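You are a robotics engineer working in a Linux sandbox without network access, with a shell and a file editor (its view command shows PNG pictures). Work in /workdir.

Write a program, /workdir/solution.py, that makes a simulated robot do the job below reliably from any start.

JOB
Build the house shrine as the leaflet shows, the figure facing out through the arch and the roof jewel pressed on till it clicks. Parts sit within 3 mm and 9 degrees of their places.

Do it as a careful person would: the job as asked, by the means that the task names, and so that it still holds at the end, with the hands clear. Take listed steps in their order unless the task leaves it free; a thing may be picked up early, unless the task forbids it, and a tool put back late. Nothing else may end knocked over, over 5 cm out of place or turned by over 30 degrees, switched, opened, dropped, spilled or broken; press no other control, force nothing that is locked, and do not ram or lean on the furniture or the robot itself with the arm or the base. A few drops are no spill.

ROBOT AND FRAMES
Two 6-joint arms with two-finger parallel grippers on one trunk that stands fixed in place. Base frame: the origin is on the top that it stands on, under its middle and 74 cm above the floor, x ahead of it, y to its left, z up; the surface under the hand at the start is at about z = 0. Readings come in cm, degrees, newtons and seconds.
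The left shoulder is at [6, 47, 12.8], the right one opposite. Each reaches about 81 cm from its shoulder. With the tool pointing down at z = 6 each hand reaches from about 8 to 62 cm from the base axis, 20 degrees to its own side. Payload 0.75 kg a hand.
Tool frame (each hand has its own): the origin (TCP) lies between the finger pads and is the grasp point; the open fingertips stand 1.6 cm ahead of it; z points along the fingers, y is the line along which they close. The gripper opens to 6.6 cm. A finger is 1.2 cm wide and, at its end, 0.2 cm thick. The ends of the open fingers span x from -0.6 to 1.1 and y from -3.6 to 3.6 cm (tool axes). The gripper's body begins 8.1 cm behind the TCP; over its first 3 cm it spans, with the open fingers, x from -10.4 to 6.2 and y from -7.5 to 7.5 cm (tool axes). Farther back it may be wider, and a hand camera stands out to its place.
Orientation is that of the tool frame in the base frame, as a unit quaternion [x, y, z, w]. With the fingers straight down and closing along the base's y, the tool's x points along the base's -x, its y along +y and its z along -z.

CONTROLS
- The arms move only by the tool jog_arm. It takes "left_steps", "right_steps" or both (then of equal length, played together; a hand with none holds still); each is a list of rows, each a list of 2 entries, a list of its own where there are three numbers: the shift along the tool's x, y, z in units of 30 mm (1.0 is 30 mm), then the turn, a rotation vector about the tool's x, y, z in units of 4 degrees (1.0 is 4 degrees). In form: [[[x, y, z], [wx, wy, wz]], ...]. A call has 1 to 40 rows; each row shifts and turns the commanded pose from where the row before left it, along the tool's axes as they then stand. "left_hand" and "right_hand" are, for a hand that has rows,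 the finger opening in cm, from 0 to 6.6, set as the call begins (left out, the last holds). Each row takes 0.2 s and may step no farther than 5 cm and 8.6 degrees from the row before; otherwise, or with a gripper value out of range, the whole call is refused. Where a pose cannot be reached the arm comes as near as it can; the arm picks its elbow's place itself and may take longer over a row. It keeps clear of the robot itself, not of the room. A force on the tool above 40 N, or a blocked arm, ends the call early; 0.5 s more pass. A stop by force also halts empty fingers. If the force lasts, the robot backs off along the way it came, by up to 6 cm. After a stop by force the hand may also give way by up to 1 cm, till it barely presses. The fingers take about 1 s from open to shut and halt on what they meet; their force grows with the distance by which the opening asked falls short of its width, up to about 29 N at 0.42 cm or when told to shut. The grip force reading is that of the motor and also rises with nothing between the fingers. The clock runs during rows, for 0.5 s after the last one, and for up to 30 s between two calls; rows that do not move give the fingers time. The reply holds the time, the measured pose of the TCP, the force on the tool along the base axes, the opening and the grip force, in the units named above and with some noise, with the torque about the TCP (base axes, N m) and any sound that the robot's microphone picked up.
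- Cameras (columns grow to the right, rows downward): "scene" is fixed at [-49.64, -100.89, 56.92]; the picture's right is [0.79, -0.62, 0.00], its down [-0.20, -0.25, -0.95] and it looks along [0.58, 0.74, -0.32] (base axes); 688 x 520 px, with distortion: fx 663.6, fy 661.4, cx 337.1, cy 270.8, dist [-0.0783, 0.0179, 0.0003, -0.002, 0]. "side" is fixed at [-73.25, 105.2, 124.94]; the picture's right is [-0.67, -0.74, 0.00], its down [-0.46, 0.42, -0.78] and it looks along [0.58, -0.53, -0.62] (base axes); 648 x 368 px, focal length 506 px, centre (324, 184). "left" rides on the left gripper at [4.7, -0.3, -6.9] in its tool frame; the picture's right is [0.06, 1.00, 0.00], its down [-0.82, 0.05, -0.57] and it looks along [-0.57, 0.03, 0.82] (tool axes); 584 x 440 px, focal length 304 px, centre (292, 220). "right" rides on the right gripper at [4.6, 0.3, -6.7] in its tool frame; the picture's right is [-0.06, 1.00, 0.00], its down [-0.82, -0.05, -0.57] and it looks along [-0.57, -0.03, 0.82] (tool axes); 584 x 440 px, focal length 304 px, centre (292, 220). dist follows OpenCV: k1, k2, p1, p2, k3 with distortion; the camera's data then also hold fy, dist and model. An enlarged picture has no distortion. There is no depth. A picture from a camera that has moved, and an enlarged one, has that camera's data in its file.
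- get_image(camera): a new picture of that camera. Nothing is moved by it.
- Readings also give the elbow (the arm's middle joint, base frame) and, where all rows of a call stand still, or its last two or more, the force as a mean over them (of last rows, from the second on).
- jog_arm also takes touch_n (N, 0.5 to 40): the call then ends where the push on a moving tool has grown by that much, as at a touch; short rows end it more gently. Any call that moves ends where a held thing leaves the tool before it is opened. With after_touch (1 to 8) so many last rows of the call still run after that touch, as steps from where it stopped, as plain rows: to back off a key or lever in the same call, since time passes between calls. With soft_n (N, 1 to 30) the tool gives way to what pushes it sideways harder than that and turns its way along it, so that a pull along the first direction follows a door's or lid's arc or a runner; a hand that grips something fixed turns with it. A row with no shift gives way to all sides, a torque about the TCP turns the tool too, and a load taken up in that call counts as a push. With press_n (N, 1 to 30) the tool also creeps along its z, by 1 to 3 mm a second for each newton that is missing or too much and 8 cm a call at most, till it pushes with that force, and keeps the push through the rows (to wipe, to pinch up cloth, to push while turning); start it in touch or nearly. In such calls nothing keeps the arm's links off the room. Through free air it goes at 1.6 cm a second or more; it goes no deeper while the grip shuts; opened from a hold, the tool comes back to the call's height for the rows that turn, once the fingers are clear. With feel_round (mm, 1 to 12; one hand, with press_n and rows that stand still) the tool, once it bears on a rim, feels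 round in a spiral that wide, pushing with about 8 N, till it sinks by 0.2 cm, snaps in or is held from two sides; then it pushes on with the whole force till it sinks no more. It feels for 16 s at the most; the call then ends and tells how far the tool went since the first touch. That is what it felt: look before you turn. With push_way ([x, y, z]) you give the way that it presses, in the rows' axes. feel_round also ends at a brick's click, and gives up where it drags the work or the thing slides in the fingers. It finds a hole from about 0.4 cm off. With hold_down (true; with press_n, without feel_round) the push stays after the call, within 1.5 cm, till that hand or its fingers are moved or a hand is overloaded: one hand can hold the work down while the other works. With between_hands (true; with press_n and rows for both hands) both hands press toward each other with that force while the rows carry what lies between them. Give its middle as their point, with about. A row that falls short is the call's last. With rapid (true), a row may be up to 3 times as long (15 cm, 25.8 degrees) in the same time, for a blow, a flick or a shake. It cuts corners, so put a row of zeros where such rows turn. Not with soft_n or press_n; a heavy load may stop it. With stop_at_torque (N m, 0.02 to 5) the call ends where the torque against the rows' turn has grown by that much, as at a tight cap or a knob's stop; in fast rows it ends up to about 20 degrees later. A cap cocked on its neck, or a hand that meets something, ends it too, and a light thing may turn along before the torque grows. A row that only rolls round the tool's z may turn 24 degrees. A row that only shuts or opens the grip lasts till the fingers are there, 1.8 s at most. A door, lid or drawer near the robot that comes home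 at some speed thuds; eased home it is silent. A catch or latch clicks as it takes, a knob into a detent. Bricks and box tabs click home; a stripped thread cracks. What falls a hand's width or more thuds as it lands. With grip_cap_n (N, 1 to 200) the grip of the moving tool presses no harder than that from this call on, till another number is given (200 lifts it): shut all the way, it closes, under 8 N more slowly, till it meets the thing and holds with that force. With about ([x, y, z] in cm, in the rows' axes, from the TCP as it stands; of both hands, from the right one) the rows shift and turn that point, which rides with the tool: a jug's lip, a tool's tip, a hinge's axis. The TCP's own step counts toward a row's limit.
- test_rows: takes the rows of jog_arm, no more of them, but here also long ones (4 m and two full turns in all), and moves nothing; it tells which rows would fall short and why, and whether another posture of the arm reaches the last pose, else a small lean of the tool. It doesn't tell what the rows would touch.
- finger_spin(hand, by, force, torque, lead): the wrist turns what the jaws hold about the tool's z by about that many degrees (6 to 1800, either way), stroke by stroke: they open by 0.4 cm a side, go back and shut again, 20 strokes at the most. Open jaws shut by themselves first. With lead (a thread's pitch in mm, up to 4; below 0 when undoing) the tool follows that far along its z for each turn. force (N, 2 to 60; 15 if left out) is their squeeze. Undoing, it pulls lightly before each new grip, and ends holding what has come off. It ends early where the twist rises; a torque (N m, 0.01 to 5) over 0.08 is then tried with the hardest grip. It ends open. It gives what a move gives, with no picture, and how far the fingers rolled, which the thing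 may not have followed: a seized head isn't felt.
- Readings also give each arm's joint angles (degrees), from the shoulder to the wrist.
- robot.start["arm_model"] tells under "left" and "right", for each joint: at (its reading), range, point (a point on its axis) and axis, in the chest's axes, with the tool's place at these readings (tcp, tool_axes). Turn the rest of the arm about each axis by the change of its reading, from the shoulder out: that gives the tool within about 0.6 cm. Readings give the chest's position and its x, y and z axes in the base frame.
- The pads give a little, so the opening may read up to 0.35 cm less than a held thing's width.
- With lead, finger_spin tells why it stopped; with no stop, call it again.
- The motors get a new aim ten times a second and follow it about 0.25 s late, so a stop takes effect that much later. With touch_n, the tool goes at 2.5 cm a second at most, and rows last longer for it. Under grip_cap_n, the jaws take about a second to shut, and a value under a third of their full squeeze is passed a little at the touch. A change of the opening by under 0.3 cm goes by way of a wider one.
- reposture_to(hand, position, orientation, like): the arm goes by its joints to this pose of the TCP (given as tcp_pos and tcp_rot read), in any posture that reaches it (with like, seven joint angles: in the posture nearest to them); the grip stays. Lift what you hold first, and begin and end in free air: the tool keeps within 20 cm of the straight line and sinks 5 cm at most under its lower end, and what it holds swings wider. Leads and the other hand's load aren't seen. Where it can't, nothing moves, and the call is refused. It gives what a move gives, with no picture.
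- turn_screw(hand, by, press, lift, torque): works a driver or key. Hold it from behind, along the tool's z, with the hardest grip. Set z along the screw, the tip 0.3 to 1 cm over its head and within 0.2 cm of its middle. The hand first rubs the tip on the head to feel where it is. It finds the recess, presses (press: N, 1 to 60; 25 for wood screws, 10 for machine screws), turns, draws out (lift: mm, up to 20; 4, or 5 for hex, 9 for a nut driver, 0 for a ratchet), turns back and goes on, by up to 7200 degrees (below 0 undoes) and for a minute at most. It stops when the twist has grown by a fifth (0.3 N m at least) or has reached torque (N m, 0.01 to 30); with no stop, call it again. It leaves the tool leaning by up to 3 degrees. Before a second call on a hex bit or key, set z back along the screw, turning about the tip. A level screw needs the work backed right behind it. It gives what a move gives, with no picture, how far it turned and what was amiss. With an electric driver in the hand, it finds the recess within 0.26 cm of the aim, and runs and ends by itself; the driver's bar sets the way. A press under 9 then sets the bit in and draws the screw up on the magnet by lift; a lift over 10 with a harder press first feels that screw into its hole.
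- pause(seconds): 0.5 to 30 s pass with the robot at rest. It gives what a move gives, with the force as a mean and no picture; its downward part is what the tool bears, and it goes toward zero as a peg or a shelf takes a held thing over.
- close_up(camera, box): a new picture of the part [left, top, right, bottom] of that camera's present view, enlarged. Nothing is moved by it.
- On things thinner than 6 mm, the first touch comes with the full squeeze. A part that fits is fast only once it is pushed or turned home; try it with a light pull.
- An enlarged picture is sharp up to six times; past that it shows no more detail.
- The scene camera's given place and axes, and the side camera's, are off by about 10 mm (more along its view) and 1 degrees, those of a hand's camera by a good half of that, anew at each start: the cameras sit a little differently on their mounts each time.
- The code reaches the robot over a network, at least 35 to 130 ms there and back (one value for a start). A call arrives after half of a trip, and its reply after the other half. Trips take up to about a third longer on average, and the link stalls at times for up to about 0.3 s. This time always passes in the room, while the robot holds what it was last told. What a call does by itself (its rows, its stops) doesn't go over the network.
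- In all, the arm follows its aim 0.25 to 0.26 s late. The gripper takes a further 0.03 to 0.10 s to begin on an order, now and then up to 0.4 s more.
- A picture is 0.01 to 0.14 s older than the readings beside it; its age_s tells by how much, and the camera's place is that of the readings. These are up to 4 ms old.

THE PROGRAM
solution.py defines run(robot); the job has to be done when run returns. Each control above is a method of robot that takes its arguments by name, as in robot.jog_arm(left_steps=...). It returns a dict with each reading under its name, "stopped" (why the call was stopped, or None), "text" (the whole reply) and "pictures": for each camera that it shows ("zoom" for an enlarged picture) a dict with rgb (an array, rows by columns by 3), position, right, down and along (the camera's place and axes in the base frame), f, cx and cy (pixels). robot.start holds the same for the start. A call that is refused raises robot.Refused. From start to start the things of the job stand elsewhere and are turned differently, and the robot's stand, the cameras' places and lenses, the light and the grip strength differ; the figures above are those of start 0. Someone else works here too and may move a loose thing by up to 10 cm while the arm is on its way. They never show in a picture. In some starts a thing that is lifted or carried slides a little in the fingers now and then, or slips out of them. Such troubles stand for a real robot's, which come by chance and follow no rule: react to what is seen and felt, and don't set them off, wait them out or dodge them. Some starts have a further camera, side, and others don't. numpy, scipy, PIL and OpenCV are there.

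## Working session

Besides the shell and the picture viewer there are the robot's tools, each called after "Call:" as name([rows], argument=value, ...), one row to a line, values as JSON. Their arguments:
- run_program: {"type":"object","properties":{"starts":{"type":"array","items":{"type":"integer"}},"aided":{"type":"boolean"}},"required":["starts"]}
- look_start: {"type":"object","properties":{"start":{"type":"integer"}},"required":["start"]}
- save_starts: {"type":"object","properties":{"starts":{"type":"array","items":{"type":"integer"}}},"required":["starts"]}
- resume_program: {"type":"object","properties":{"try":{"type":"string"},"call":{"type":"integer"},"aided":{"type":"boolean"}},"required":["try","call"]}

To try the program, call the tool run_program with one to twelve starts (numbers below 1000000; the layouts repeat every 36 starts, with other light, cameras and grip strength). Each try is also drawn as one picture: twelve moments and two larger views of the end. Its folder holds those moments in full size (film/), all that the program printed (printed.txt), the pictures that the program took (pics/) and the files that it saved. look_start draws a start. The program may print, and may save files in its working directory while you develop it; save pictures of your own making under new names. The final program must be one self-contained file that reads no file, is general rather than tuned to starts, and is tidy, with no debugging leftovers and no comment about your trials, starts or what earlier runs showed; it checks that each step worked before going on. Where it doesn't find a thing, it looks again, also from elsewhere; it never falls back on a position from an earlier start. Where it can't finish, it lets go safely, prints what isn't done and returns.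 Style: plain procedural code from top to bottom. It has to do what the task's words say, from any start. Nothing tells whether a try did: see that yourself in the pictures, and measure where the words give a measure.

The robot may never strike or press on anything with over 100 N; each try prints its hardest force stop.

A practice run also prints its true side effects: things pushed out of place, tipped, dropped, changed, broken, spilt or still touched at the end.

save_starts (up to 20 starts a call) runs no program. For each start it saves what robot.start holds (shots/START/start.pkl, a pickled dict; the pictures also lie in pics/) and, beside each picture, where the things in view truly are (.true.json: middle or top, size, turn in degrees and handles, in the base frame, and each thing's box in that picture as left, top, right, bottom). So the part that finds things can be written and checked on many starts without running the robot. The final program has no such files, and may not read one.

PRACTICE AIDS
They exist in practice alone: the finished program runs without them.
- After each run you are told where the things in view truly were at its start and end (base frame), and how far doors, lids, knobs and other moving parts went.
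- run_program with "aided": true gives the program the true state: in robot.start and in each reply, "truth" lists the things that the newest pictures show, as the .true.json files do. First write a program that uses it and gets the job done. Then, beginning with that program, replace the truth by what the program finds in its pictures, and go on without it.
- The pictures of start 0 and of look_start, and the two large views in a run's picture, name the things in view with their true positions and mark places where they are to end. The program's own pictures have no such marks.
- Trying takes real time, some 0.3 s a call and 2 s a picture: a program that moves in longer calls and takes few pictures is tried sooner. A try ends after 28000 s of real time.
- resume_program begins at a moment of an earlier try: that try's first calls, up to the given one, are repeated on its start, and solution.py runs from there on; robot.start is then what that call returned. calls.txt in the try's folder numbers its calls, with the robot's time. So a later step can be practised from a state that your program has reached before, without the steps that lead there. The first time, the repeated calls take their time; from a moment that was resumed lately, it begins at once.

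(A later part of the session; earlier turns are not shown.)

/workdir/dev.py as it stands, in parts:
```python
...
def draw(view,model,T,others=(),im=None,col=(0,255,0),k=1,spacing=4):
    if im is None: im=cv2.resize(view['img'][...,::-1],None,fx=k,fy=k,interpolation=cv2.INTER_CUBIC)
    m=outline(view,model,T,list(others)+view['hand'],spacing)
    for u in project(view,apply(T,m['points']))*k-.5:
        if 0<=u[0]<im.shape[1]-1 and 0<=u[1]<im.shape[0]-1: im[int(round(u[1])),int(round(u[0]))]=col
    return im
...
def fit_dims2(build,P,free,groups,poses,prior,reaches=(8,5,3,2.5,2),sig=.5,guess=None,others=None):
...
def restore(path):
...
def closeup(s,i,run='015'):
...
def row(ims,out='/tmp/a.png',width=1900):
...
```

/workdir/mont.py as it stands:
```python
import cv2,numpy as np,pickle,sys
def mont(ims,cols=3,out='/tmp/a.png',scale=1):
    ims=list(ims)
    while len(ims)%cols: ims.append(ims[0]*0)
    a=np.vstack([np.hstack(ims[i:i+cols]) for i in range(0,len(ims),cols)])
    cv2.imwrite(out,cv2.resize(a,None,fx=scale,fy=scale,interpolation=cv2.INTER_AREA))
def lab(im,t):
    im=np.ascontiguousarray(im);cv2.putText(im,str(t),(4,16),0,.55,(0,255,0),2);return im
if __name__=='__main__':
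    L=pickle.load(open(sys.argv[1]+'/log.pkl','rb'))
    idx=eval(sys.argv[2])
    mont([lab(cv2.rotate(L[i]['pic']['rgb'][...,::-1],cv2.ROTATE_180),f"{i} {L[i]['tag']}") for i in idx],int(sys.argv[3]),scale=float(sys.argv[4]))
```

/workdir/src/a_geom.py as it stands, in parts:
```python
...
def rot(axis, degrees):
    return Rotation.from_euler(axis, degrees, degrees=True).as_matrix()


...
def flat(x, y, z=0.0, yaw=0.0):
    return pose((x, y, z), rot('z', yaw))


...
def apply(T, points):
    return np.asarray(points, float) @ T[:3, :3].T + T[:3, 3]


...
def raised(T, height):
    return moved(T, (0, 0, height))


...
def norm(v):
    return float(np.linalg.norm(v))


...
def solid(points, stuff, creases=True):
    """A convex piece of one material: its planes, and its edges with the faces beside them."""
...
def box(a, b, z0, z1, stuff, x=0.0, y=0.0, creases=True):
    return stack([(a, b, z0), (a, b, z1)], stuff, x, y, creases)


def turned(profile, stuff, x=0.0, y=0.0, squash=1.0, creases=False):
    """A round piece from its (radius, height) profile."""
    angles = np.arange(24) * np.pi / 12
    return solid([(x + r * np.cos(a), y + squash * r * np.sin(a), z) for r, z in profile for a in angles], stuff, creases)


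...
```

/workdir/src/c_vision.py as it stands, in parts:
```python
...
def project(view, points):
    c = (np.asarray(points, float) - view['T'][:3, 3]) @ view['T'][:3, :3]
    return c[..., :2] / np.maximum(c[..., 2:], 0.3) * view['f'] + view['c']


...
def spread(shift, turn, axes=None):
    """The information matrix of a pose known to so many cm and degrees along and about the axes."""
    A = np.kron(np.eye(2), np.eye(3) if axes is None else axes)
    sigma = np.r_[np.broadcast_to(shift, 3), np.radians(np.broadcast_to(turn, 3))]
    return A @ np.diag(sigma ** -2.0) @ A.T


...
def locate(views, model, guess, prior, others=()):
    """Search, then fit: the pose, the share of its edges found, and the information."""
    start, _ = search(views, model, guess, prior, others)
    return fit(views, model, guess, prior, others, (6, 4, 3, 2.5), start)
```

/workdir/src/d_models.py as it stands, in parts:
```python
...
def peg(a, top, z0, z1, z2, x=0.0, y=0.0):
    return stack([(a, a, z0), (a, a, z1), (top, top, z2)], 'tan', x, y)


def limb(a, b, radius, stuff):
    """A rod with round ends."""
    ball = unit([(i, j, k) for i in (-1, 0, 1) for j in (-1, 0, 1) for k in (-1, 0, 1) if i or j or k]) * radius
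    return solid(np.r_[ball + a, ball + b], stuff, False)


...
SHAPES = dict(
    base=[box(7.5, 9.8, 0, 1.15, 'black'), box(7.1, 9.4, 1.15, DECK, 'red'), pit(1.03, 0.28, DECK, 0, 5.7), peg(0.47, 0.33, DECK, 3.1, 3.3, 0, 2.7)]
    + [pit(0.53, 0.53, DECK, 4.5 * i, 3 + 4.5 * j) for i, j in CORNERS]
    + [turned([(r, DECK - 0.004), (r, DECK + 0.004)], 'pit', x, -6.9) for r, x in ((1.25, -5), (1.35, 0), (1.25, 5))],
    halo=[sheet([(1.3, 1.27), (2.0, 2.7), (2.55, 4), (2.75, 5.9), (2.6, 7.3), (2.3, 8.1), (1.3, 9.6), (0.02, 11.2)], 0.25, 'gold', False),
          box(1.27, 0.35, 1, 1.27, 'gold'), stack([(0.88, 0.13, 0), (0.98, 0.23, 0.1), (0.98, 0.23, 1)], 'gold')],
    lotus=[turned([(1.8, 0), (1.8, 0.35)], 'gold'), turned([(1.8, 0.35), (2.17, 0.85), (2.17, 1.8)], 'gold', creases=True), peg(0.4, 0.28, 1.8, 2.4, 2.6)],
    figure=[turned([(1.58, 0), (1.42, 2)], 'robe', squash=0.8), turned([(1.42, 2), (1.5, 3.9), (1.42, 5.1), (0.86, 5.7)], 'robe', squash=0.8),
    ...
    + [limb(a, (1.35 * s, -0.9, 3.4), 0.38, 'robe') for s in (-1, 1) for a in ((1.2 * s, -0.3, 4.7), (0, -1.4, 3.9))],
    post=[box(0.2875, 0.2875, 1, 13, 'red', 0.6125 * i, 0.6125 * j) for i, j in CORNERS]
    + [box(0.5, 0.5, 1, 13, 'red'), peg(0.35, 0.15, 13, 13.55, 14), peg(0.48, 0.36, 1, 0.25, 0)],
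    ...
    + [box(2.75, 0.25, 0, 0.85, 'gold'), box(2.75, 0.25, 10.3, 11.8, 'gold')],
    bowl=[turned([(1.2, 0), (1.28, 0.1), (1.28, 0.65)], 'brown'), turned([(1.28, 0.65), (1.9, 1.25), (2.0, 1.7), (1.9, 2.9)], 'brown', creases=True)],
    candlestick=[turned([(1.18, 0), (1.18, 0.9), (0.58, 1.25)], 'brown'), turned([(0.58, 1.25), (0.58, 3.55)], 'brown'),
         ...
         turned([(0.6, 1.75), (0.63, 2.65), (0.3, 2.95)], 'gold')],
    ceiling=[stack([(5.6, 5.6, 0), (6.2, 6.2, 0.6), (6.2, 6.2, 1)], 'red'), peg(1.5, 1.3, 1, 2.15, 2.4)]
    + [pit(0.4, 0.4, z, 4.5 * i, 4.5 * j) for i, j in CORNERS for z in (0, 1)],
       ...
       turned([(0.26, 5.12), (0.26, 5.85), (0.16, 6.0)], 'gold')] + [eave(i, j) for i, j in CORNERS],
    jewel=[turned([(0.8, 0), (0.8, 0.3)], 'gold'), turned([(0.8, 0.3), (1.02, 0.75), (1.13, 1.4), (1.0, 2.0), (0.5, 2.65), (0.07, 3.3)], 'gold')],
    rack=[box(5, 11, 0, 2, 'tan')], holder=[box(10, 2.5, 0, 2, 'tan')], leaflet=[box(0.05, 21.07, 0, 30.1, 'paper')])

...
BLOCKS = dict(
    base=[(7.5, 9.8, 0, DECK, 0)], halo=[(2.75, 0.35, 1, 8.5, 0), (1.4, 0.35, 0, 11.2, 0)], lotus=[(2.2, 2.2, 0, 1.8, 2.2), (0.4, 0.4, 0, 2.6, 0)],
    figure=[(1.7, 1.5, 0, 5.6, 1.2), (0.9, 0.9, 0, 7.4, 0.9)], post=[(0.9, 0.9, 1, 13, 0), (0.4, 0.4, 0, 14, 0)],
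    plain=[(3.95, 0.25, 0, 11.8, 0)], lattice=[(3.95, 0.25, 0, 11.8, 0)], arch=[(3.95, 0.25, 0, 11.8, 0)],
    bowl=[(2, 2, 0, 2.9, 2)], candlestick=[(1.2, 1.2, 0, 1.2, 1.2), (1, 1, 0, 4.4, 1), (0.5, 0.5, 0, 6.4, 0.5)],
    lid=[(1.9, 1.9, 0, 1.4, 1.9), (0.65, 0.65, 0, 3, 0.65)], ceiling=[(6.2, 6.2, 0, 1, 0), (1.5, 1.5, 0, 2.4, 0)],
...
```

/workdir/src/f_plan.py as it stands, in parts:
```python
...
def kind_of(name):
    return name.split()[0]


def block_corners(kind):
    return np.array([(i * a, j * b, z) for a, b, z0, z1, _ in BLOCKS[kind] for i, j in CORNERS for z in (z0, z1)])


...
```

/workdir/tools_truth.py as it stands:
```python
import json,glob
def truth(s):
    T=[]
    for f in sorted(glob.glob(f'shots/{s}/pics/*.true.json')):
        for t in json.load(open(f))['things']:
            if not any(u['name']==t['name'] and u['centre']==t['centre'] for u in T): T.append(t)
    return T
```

View /tmp/a.png

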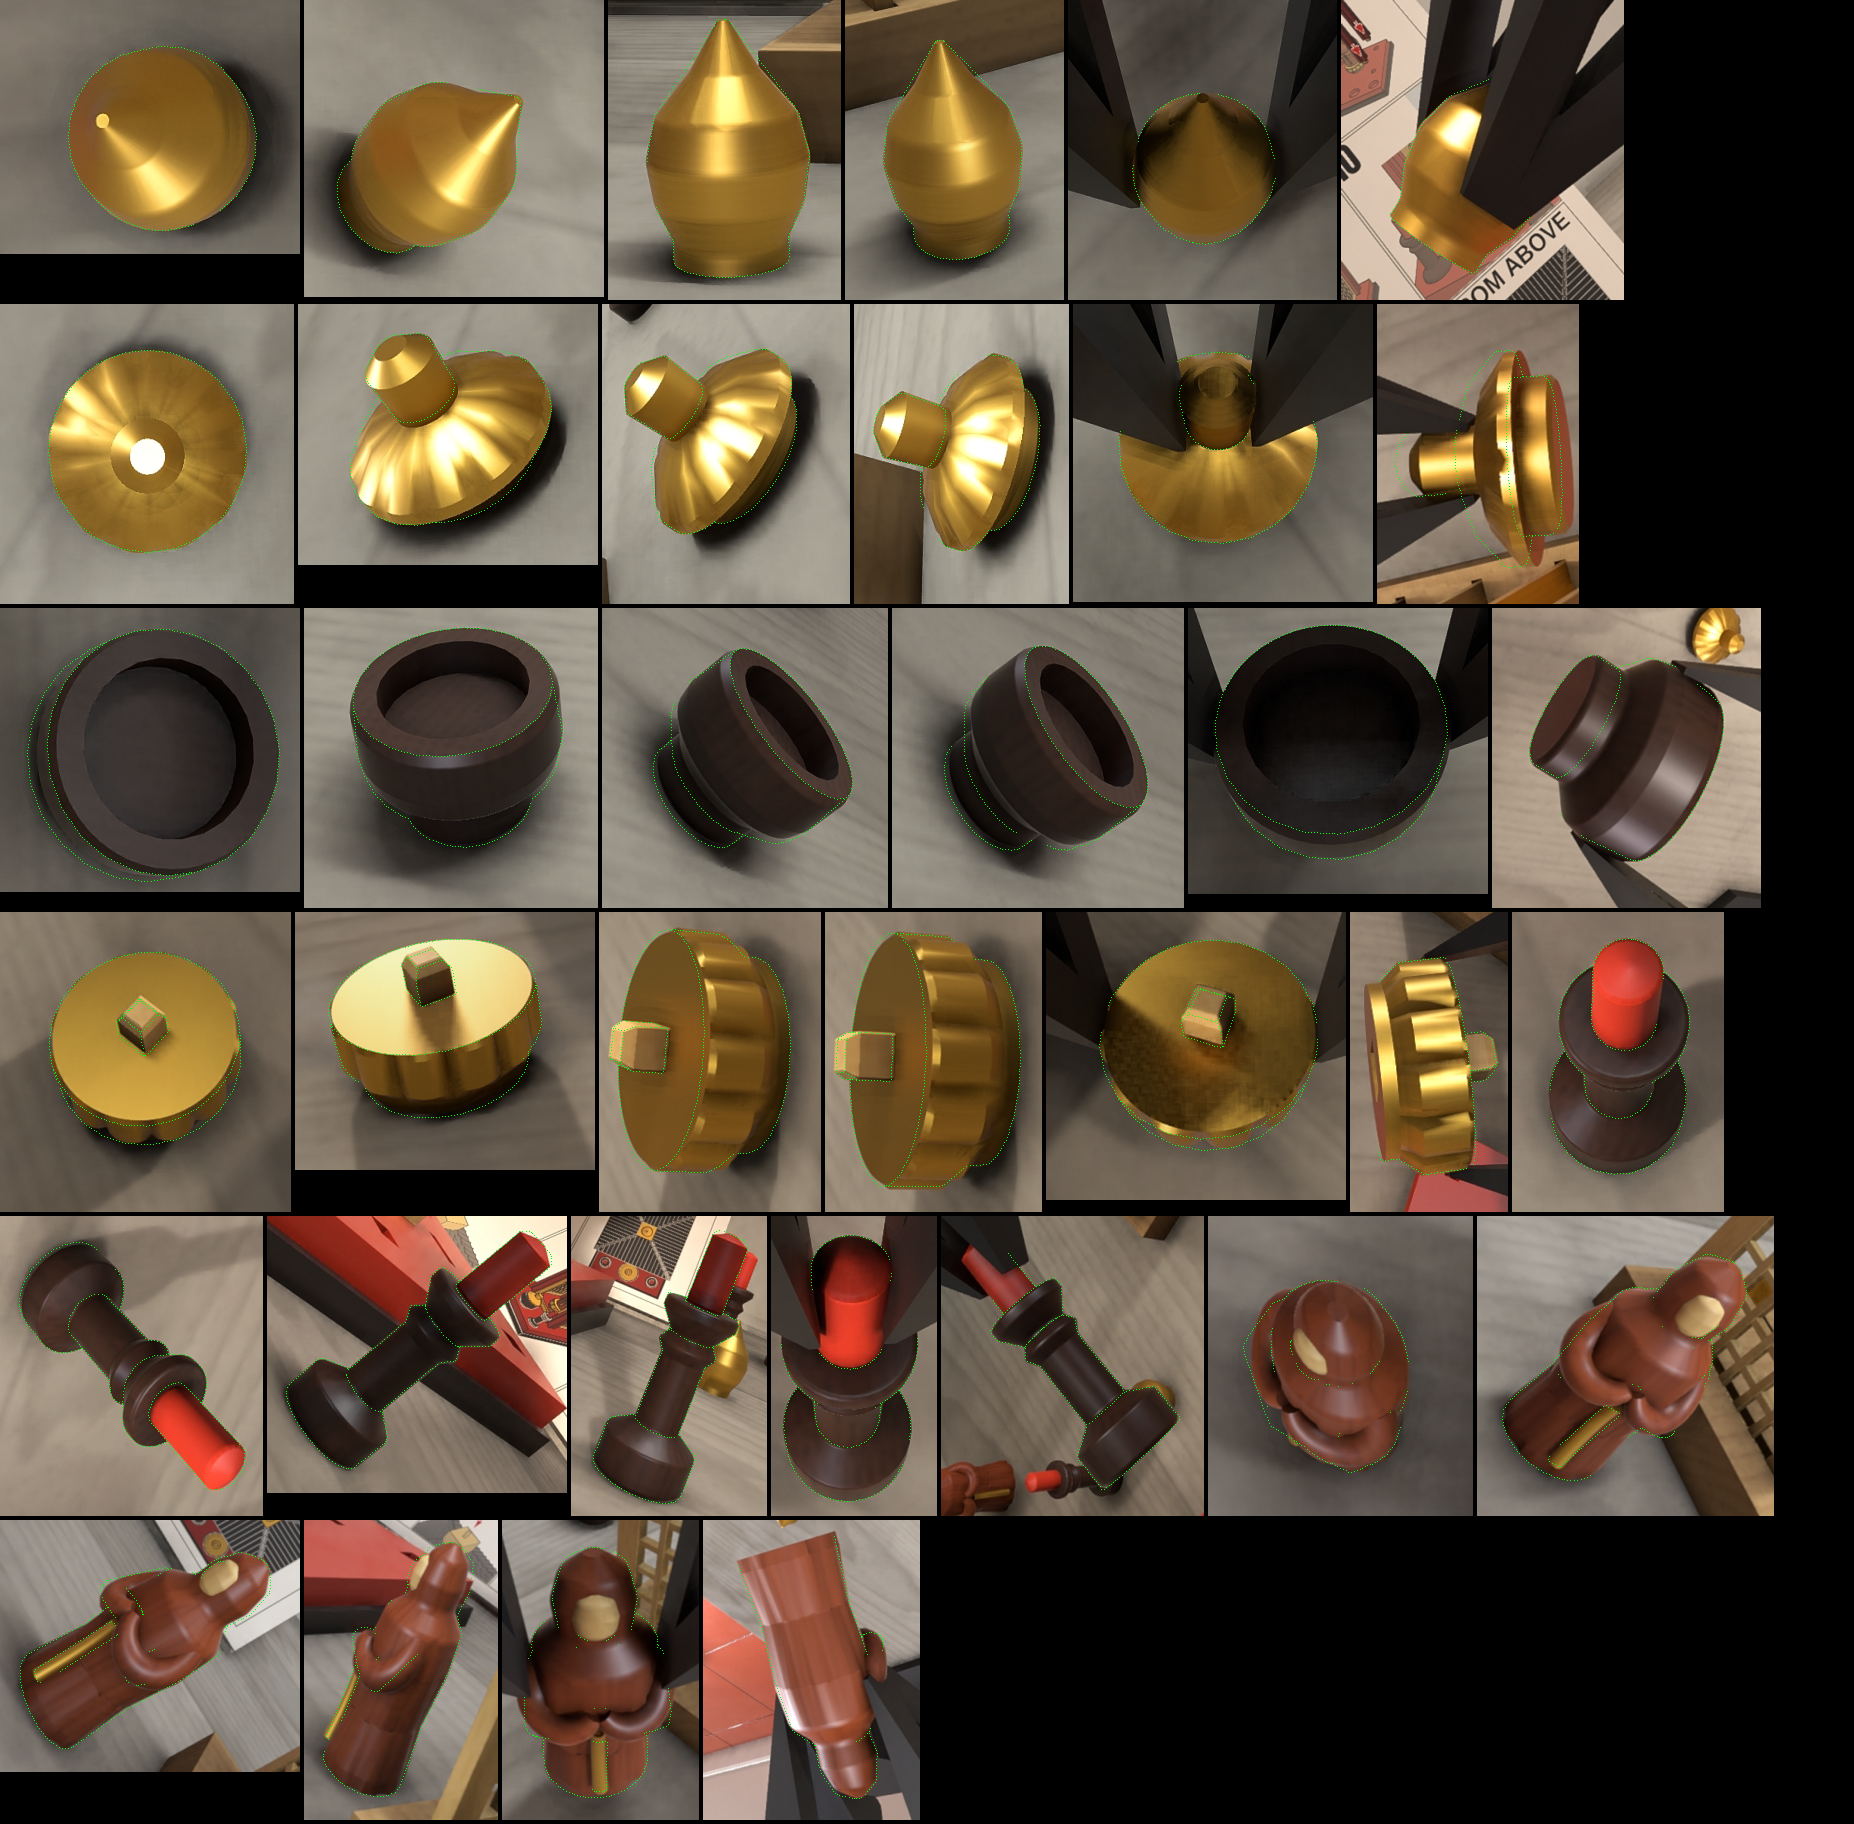

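```bash
cd /workdir; cat > t.py <<'EOF'
from dev import *
import sys
def gather(specs,tags=('free','under','lifted','hover'),skip=()):
    vs,Ps=[],[]
    for s,name in specs:
        L=restore(f'runs/015_start{s}')
        for i,v in enumerate(L['close']):
            if v['name'].startswith(name) and v['tag'] in tags and (s,i) not in skip:
                v,P=closeup(s,i);M=SHAPES[kind_of(v['name'])]
                T,sh,H=locate([v],M,P,spread(.15,(1,1,3)))
                if sh>.35: vs.append(v);Ps.append(T)
    return vs,Ps
def go_(build,P,specs,fixed=(),**k):
    vs,Ps=gather(specs,**k)
    return fit_dims2(build,P,[x for x in P if x not in fixed],[[v] for v in vs],Ps,spread(.12,1.),reaches=(8,6,4,3,2.5,2.5),sig=.1)
w=sys.argv[1]
if w=='a':
  go_(lambda P,v=None:[turned([(P['f'],0),(P['f'],P['fz'])],'gold'),turned([(P['f'],P['fz']),(P['a'],P['az']),(P['b'],P['bz']),(P['c'],P['cz']),(P['d'],P['dz'])],'gold'),turned([(P['d'],P['dz']),(.07,P['t'])],'gold')],
   dict(f=.8,fz=.3,a=1.02,az=.75,b=1.13,bz=1.4,c=1.,cz=2.,d=.5,dz=2.65,t=3.3),[(3,'jewel'),(35,'jewel')])
  go_(lambda P,v=None:[turned([(P['p']-.1,0),(P['p'],.1),(P['p'],P['pz'])],'gold'),turned([(P['r'],P['pz']),(P['r'],P['rz']),(P['m'],P['mz']),(P['k'],P['kz'])],'gold'),turned([(P['k'],P['kz']),(P['k'],P['uz']),(P['t'],P['tz'])],'gold')],
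   dict(p=1.4,pz=.65,r=1.9,rz=.9,m=1.4,mz=1.45,k=.6,kz=1.75,uz=2.65,t=.3,tz=2.95),[(3,'lid'),(35,'lid')])
  go_(lambda P,v=None:[turned([(P['f']-.1,0),(P['f'],.1),(P['f'],P['fz'])],'brown'),turned([(P['f'],P['fz']),(P['a'],P['az']),(P['b'],P['bz']),(P['c'],P['cz']),(P['d'],P['t'])],'brown'),turned([(P['i'],P['t']-.004),(P['i'],P['t']+.004)],'black')],
   dict(f=1.28,fz=.7,a=1.85,az=1.25,b=2.0,bz=1.7,c=2.,cz=2.7,d=1.85,t=2.9,i=1.47),[(3,'bowl'),(15,'bowl')])
else:
  go_(lambda P,v=None:[turned([(P['f'],0),(P['f'],P['fz'])],'gold'),turned([(P['f'],P['fz']),(P['a'],P['az']),(P['b'],P['t'])],'gold',creases=True),peg(P['p'],P['q'],P['t'],P['pz'],P['top'])],
   dict(f=1.8,fz=.35,a=2.15,az=.85,b=2.15,t=1.8,p=.4,q=.28,pz=2.35,top=2.6),[(13,'lotus'),(35,'lotus')],fixed=('top',))
  go_(lambda P,v=None:[turned([(P['f']-.08,0),(P['f'],.08),(P['f'],P['fz']),(P['s'],P['sz'])],'brown'),turned([(P['s'],P['sz']),(P['s2'],3.55)],'brown'),turned([(P['s2'],P['b0']),(P['b'],P['bz']),(P['s2'],3.55)],'brown'),turned([(P['s2'],3.55),(P['c'],P['cz']),(P['c'],P['ct'])],'brown'),turned([(P['k'],P['ct']),(P['k'],P['kz']),(.1,6.4)],'red')],
   dict(f=1.18,fz=.9,s=.58,sz=1.25,s2=.58,b0=3.,b=.77,bz=3.3,c=1.,cz=4.1,ct=4.35,k=.5,kz=6.15),[(13,'candle'),(15,'candle')])
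  go_(lambda P,v=None:[turned([(P['a'],0),(P['b'],2)],'robe',squash=P['sq']),turned([(P['b'],2),(P['c'],3.9),(P['d'],P['dz']),(P['e'],P['ez'])],'robe',squash=P['sq']),
     turned([(P['n'],5.6),(P['h'],P['hz']),(P['g'],P['gz']),(.2,7.43)],'robe',squash=P['hs']),box(P['sw'],.1,P['s0'],3.3,'gold',0,P['sy'],False),turned([(.15,P['f0']),(P['fw'],P['f0']+.3),(P['fw'],P['f1']-.35),(.15,P['f1'])],'tan',0,P['fy'],.75)]
     +[limb(a,(P['ex']*s,P['ey'],P['el']),P['r'],'robe') for s in (-1,1) for a in ((P['sx']*s,P['shy'],4.7),(0,P['hy'],P['hh']))],
   dict(a=1.58,b=1.42,sq=.8,c=1.5,d=1.42,dz=5.1,e=.86,ez=5.7,n=.8,h=.87,hz=6.4,g=.65,gz=7.1,hs=1,sw=.18,s0=.6,sy=-1.25,f0=5.7,f1=6.9,fw=.43,fy=-.6,ex=1.35,ey=-.9,el=3.4,r=.38,sx=1.2,shy=-.3,hy=-1.4,hh=3.9),[(35,'figure')])
EOF
python t.py a & python t.py b; wait
```

```text
f=0.797(0.002) fz=0.302(0.010) a=1.045(0.004) az=0.803(0.012) b=1.141(0.002) bz=1.397(0.008) c=0.993(0.004) cz=1.987(0.008) d=0.491(0.015) dz=2.596(0.022) t=3.294(0.008) [1.0, 1.0, 1.0, 0.99, 1.0, 1.0, 0.96, 0.96, 0.82, 0.93, 0.9, 1.0, 1.0, 1.0, 1.0, 0.99, 1.0, 0.97, 0.93, 0.81, 0.99, 0.43]
p=1.403(0.004) pz=0.633(0.005) r=1.903(0.003) rz=0.892(0.007) m=1.338(0.024) mz=1.377(0.019) k=0.623(0.003) kz=1.702(0.008) uz=2.633(0.008) t=0.287(0.018) tz=2.914(0.012) [0.92, 0.82, 0.87, 0.86, 0.85, 0.85, 0.86, 0.66, 0.72, 0.82, 0.84, 0.82, 0.84, 0.81, 0.86, 0.85, 0.84, 0.75, 0.82, 0.56, 0.61]
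f=1.290(0.003) fz=0.785(0.005) a=1.896(0.008) az=1.312(0.012) b=2.006(0.005) bz=1.682(0.021) c=2.009(0.004) cz=2.587(0.015) d=1.913(0.004) t=2.817(0.006) i=1.460(0.003) [0.42, 0.98, 0.96, 0.98, 0.96, 0.37, 0.83, 0.94, 0.96, 0.9, 0.91, 0.92, 0.96, 1.0, 0.88, 0.9, 0.92, 0.91, 0.91]
f=1.809(0.004) fz=0.298(0.021) a=2.181(0.004) az=0.820(0.011) b=2.161(0.003) t=1.709(0.003) p=0.386(0.002) q=0.273(0.003) pz=2.407(0.012) [0.58, 0.47, 0.47, 0.78, 0.79, 0.61, 0.59, 0.73, 0.77, 0.92, 0.86, 0.55, 0.52, 0.77, 0.79, 0.89, 0.52, 0.55, 0.78, 0.83, 0.78, 0.74]
f=1.189(0.002) fz=0.865(0.006) s=0.596(0.002) sz=1.282(0.004) s2=0.584(0.003) b0=2.971(0.017) b=0.778(0.003) bz=3.287(0.008) c=0.986(0.002) cz=4.089(0.009) ct=4.343(0.005) k=0.493(0.001) kz=6.188(0.008) [0.95, 0.92, 0.83, 0.88, 0.87, 0.98, 0.94, 0.96, 0.82, 0.87, 0.91, 0.93, 0.9, 0.9, 0.9, 0.79, 0.92, 0.96, 0.95, 0.96, 0.91, 0.88]
a=1.608(0.006) b=1.394(0.005) sq=0.800(0.004) c=1.545(0.007) d=1.429(0.009) dz=5.026(0.016) e=0.819(0.067) ez=5.661(0.069) n=0.849(0.010) h=0.885(0.008) hz=6.366(0.030) g=0.684(0.011) gz=7.022(0.017) hs=0.808(0.019) sw=0.140(0.009) s0=0.549(0.027) sy=-1.255(0.015) f0=5.697(0.026) f1=6.920(0.028) fw=0.445(0.015) fy=-0.533(0.024) ex=1.350(0.014) ey=-0.823(0.012) el=3.356(0.014) r=0.366(0.012) sx=1.205(0.025) shy=-0.325(0.038) hy=-1.457(0.024) hh=3.883(0.027) [0.54, 0.71, 0.81, 0.73, 0.6, 0.65, 0.63, 0.88, 0.85, 0.81]
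```

```bash
cd /workdir; python - <<'EOF'
s=open('src/d_models.py').read()
a=s.index("    lotus=[turned");b=s.index("    post=[box(0.2875")
s=s[:a]+'''    lotus=[turned([(1.8, 0), (1.8, 0.3)], 'gold'), turned([(1.8, 0.3), (2.18, 0.82), (2.17, 1.7)], 'gold', creases=True), peg(0.39, 0.27, 1.7, 2.4, 2.6)],
    figure=[turned(profile, 'robe', squash=0.8) for profile in (
        [(1.6, 0), (1.4, 2)], [(1.4, 2), (1.55, 3.9), (1.43, 5.03), (0.82, 5.66)], [(0.85, 5.6), (0.89, 6.37), (0.68, 7.02), (0.2, 7.43)])]
    + [box(0.14, 0.1, 0.55, 3.3, 'gold', 0, -1.25, False), turned([(0.15, 5.7), (0.44, 6.0), (0.44, 6.57), (0.15, 6.92)], 'tan', 0, -0.53, 0.75)]
    + [limb(a, (1.35 * s, -0.82, 3.36), 0.37, 'robe') for s in (-1, 1) for a in ((1.2 * s, -0.32, 4.7), (0, -1.46, 3.88))],
'''+s[b:]
a=s.index("    bowl=[turned");b=s.index("    ceiling=[stack")
s=s[:a]+'''    bowl=[turned([(1.19, 0), (1.29, 0.1), (1.29, 0.8)], 'brown'), turned([(1.46, 2.796), (1.46, 2.804)], 'black'),
          turned([(1.29, 0.8), (1.9, 1.3), (2.0, 1.7), (2.0, 2.6), (1.91, 2.8)], 'brown')],
    candlestick=[turned([(1.11, 0), (1.19, 0.08), (1.19, 0.87), (0.59, 1.28)], 'brown'), turned([(0.59, 1.28), (0.59, 3.55)], 'brown'),
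                 turned([(0.59, 2.97), (0.78, 3.29), (0.59, 3.55)], 'brown'), turned([(0.59, 3.55), (0.99, 4.09), (0.99, 4.34)], 'brown'),
                 turned([(0.49, 4.34), (0.49, 6.19), (0.1, 6.4)], 'red')],
    lid=[turned([(1.3, 0), (1.4, 0.1), (1.4, 0.62)], 'gold'), turned([(1.9, 0.62), (1.9, 0.89), (1.34, 1.38), (0.62, 1.7)], 'gold'),
         turned([(0.62, 1.7), (0.62, 2.63), (0.29, 2.91)], 'gold')],
'''+s[b:]
a=s.index("    jewel=[turned");b=s.index("    rack=[box")
s=s[:a]+'''    jewel=[turned([(0.8, 0), (0.8, 0.3)], 'gold'), turned([(0.8, 0.3), (1.05, 0.8), (1.14, 1.4), (1.0, 2.0), (0.5, 2.6), (0.07, 3.3)], 'gold')],
'''+s[b:]
s=s.replace("bowl=[(2, 2, 0, 2.9, 2)]","bowl=[(2, 2, 0, 2.8, 2)]").replace("lotus=[(2.2, 2.2, 0, 1.8, 2.2)","lotus=[(2.2, 2.2, 0, 1.7, 2.2)")
open('src/d_models.py','w').write(s)
EOF
cat > t.py <<'EOF'
from dev import *
from tools_truth import truth
R=[];H=[]
for s in range(36):
    t=truth(s);ps=[x for x in t if 'panel' in x['name'] or 'halo' in x['name']];po=[x for x in t if 'post' in x['name']]
    if len(ps)==5:
        c=np.mean([p['centre'] for p in ps],0);y=ps[0]['yaw']
        loc=sorted([(round(((np.array(p['centre'])-c)@rot('z',y))[1],2),round(((np.array(p['centre'])-c)@rot('z',y))[0],2),p['name'][:4],p['yaw']-y) for p in ps])
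        print(s,c[:2].round(0),y,[(float(a),n) for a,b,n,d in loc],max(abs(b) for a,b,n,d in loc),max(abs(d) for a,b,n,d in loc),'| posts',len(po),np.mean([p['centre'] for p in po],0)[:2].round(0),po[0]['yaw'])
    else: print(s,len(ps),len(po))
EOF
python t.py
```

```text
0 [ 33. -20.] -7.0 [(-8.97, 'leaf'), (-4.33, 'plai'), (0.0, 'latt'), (4.43, 'arch'), (8.86, 'latt')] 0.06 0.0 | posts 4 [20. 27.] -68.0
1 [ 44. -33.] 1.0 [(-8.88, 'leaf'), (-4.38, 'plai'), (0.02, 'latt'), (4.42, 'arch'), (8.82, 'latt')] 0.07 0.0 | posts 4 [23. 29.] -108.0
2 [ 31. -29.] -1.0 [(-8.96, 'leaf'), (-4.36, 'plai'), (0.04, 'latt'), (4.44, 'arch'), (8.84, 'latt')] 0.05 0.0 | posts 4 [28. 25.] -79.0
3 [ 41. -23.] 2.0 [(-8.88, 'leaf'), (-4.38, 'plai'), (0.02, 'latt'), (4.42, 'arch'), (8.82, 'latt')] 0.07 0.0 | posts 4 [19. 23.] -71.0
4 [ 39. -23.] 19.0 [(-8.91, 'leaf'), (-4.39, 'plai'), (0.07, 'latt'), (4.4, 'arch'), (8.83, 'latt')] 0.04 0.0 | posts 4 [18. 40.] -96.0
5 [ 38. -34.] 2.0 [(-8.89, 'leaf'), (-4.38, 'plai'), (0.02, 'latt'), (4.42, 'arch'), (8.83, 'latt')] 0.09 0.0 | posts 4 [24. 27.] -56.0
6 [ 32. -34.] 7.0 [(-8.97, 'leaf'), (-4.33, 'plai'), (-0.0, 'latt'), (4.44, 'arch'), (8.87, 'latt')] 0.04 0.0 | posts 4 [27. 26.] -98.0
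7 [ 38. -31.] 3.0 [(-8.89, 'leaf'), (-4.39, 'plai'), (0.02, 'latt'), (4.43, 'arch'), (8.83, 'latt')] 0.04 0.0 | posts 4 [21. 28.] -90.0
8 [ 41. -30.] -6.0 [(-8.93, 'leaf'), (-4.4, 'plai'), (0.02, 'latt'), (4.45, 'arch'), (8.86, 'latt')] 0.05 0.0 | posts 4 [23. 27.] -74.0
9 [ 40. -31.] 0.0 [(-8.94, 'leaf'), (-4.44, 'plai'), (0.06, 'latt'), (4.46, 'arch'), (8.86, 'latt')] 0.0 0.0 | posts 4 [29. 25.] -74.0
10 [ 36. -26.] -4.0 [(-8.9, 'leaf'), (-4.39, 'plai'), (0.02, 'latt'), (4.43, 'arch'), (8.84, 'latt')] 0.05 0.0 | posts 4 [23. 36.] -51.0
11 [ 47. -34.] -27.0 [(-8.89, 'leaf'), (-4.37, 'plai'), (0.01, 'latt'), (4.39, 'arch'), (8.86, 'latt')] 0.05 0.0 | posts 4 [24. 24.] -108.0
12 [ 37. -30.] -11.0 [(-8.92, 'leaf'), (-4.33, 'plai'), (0.04, 'latt'), (4.42, 'arch'), (8.79, 'latt')] 0.06 0.0 | posts 4 [22. 27.] -109.0
13 [ 34. -33.] 4.0 [(-8.96, 'leaf'), (-4.35, 'plai'), (0.06, 'latt'), (4.47, 'arch'), (8.78, 'latt')] 0.03 0.0 | posts 4 [19. 26.] -115.0
14 [ 38. -27.] 3.0 [(-8.89, 'leaf'), (-4.38, 'plai'), (0.02, 'latt'), (4.42, 'arch'), (8.83, 'latt')] 0.07 0.0 | posts 4 [23. 24.] -60.0
15 [ 33. -20.] -15.0 [(-8.94, 'leaf'), (-4.38, 'plai'), (0.06, 'latt'), (4.4, 'arch'), (8.84, 'latt')] 0.07 0.0 | posts 4 [17. 29.] -116.0
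16 [ 40. -30.] -3.0 [(-8.89, 'leaf'), (-4.38, 'plai'), (0.02, 'latt'), (4.42, 'arch'), (8.83, 'latt')] 0.07 0.0 | posts 4 [17. 24.] -70.0
17 [ 34. -31.] -1.0 [(-8.96, 'leaf'), (-4.36, 'plai'), (0.04, 'latt'), (4.44, 'arch'), (8.84, 'latt')] 0.05 0.0 | posts 4 [22. 24.] -84.0
18 [ 35. -25.] -4.0 [(-8.9, 'leaf'), (-4.39, 'plai'), (0.02, 'latt'), (4.43, 'arch'), (8.85, 'latt')] 0.06 0.0 | posts 4 [23. 35.] -79.0
19 [ 36. -15.] 24.0 [(-8.93, 'leaf'), (-4.41, 'plai'), (0.06, 'latt'), (4.45, 'arch'), (8.84, 'latt')] 0.05 0.0 | posts 4 [25. 39.] -102.0
20 [ 32. -25.] -9.0 [(-8.9, 'leaf'), (-4.35, 'plai'), (-0.01, 'latt'), (4.45, 'arch'), (8.81, 'latt')] 0.05 0.0 | posts 4 [18. 27.] -53.0
21 [ 40. -31.] 0.0 [(-8.94, 'leaf'), (-4.44, 'plai'), (0.06, 'latt'), (4.46, 'arch'), (8.86, 'latt')] 0.0 0.0 | posts 4 [18. 26.] -100.0
22 [ 41. -33.] 2.0 [(-8.88, 'leaf'), (-4.38, 'plai'), (0.02, 'latt'), (4.42, 'arch'), (8.83, 'latt')] 0.03 0.0 | posts 4 [16. 16.] -101.0
23 [ 38. -22.] 4.0 [(-8.94, 'leaf'), (-4.33, 'plai'), (0.08, 'latt'), (4.39, 'arch'), (8.8, 'latt')] 0.06 0.0 | posts 4 [27. 34.] -67.0
24 [ 40. -26.] -2.0 [(-8.97, 'leaf'), (-4.36, 'plai'), (0.04, 'latt'), (4.44, 'arch'), (8.85, 'latt')] 0.05 0.0 | posts 4 [23. 27.] -73.0
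25 [ 40. -35.] 3.0 [(-8.89, 'leaf'), (-4.38, 'plai'), (0.02, 'latt'), (4.42, 'arch'), (8.83, 'latt')] 0.13 0.0 | posts 4 [23. 22.] -102.0
26 [ 35. -28.] 15.0 [(-8.92, 'leaf'), (-4.36, 'plai'), (-0.01, 'latt'), (4.42, 'arch'), (8.86, 'latt')] 0.08 0.0 | posts 4 [28. 28.] -110.0
27 [ 40. -31.] 0.0 [(-8.94, 'leaf'), (-4.44, 'plai'), (0.06, 'latt'), (4.46, 'arch'), (8.86, 'latt')] 0.0 0.0 | posts 4 [28. 22.] -67.0
28 [ 44. -32.] -9.0 [(-8.92, 'leaf'), (-4.37, 'plai'), (0.01, 'latt'), (4.46, 'arch'), (8.82, 'latt')] 0.08 0.0 | posts 4 [24. 30.] -120.0
29 [ 33. -21.] 34.0 [(-8.93, 'leaf'), (-4.38, 'plai'), (0.01, 'latt'), (4.42, 'arch'), (8.88, 'latt')] 0.04 0.0 | posts 4 [20. 30.] -93.0
30 [ 42. -28.] 1.0 [(-8.96, 'leaf'), (-4.36, 'plai'), (0.04, 'latt'), (4.44, 'arch'), (8.84, 'latt')] 0.04 0.0 | posts 4 [25. 30.] -112.0
31 [ 40. -29.] 0.0 [(-8.96, 'leaf'), (-4.36, 'plai'), (0.04, 'latt'), (4.44, 'arch'), (8.84, 'latt')] 0.06 0.0 | posts 4 [22. 22.] -76.0
32 [ 40. -26.] 0.0 [(-8.96, 'leaf'), (-4.36, 'plai'), (0.04, 'latt'), (4.44, 'arch'), (8.84, 'latt')] 0.0 0.0 | posts 4 [18. 26.] -112.0
33 [ 41. -28.] -4.0 [(-8.89, 'leaf'), (-4.39, 'plai'), (0.02, 'latt'), (4.43, 'arch'), (8.84, 'latt')] 0.1 0.0 | posts 4 [23. 27.] -91.0
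34 [ 39. -35.] 3.0 [(-8.9, 'leaf'), (-4.39, 'plai'), (0.02, 'latt'), (4.43, 'arch'), (8.83, 'latt')] 0.05 0.0 | posts 4 [24. 27.] -119.0
35 [ 38. -31.] 4.0 [(-8.9, 'leaf'), (-4.39, 'plai'), (0.02, 'latt'), (4.43, 'arch'), (8.84, 'latt')] 0.02 0.0 | posts 4 [27. 29.] -90.0
```

```bash
cd /workdir; cat > t.py <<'EOF'
from dev import *
def placed(model,T): return [solid(apply(T,p['points']),p['stuff'],p['sharp'].any()) for p in model]
SL=[('halo',-8.92,1),('plain',-4.38,.6),('lattice',.03,.6),('arch',4.43,.6),('lattice',8.84,.6)]
sheets=sum([placed(SHAPES[k],flat(0,y,z)) for k,y,z in SL],[])
posts=sum([placed(SHAPES['post'],flat(x,0,1)) for x in (-7.5,-2.5,2.5,7.5)],[])
for name,parts,P in (('rack',sheets,dict(a=5,b=11,h=2,y=0)),('holder',posts,dict(a=10,b=2.5,h=2,y=0))):
  vs,Ps=[],[]
  for s in (3,13,15,35):
    L=restore(f'runs/015_start{s}');T=L['THINGS'][name]
    if name=='holder': T=T@flat(0,0,0,90)
    T=raised(T,-.05)
    for v in L['views']:
        uv=project(v,apply(T,block_corners(name)))
        if np.all((uv>0)&(uv<(584,330))) and norm(v['T'][:3,3]-T[:3,3])<50:
            M=parts+SHAPES[name];T2,sh,_=locate([v],M,T,spread(.3,1.))
            vs.append(v);Ps.append(T2)
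  P,Ps=fit_dims2(lambda P,v=None:[box(P['a'],P['b'],0,P['h'],'tan',0,P['y'])]+parts,P,list(P),[[v] for v in vs],Ps,spread(.2,.7),reaches=(8,6,4,3,2.5,2.5),sig=.5)
  M=[box(P['a'],P['b'],0,P['h'],'tan',0,P['y'])]+parts
  if name=='rack': ims=[]
  ims+=[draw(v,M,T,spacing=3) for v,T in list(zip(vs,Ps))[::len(vs)//3][:3]]
row(ims,width=1780)
EOF
python t.py
```

```text
a=4.631(0.022) b=10.759(0.035) h=1.692(0.040) y=-0.016(0.036) [0.58, 0.7, 0.75, 0.39, 0.94, 0.83, 0.69, 0.83]
a=9.841(0.028) b=2.888(0.020) h=1.902(0.045) y=0.130(0.025) [0.9, 0.83, 0.69, 0.9, 0.9, 0.0, 0.92]
```

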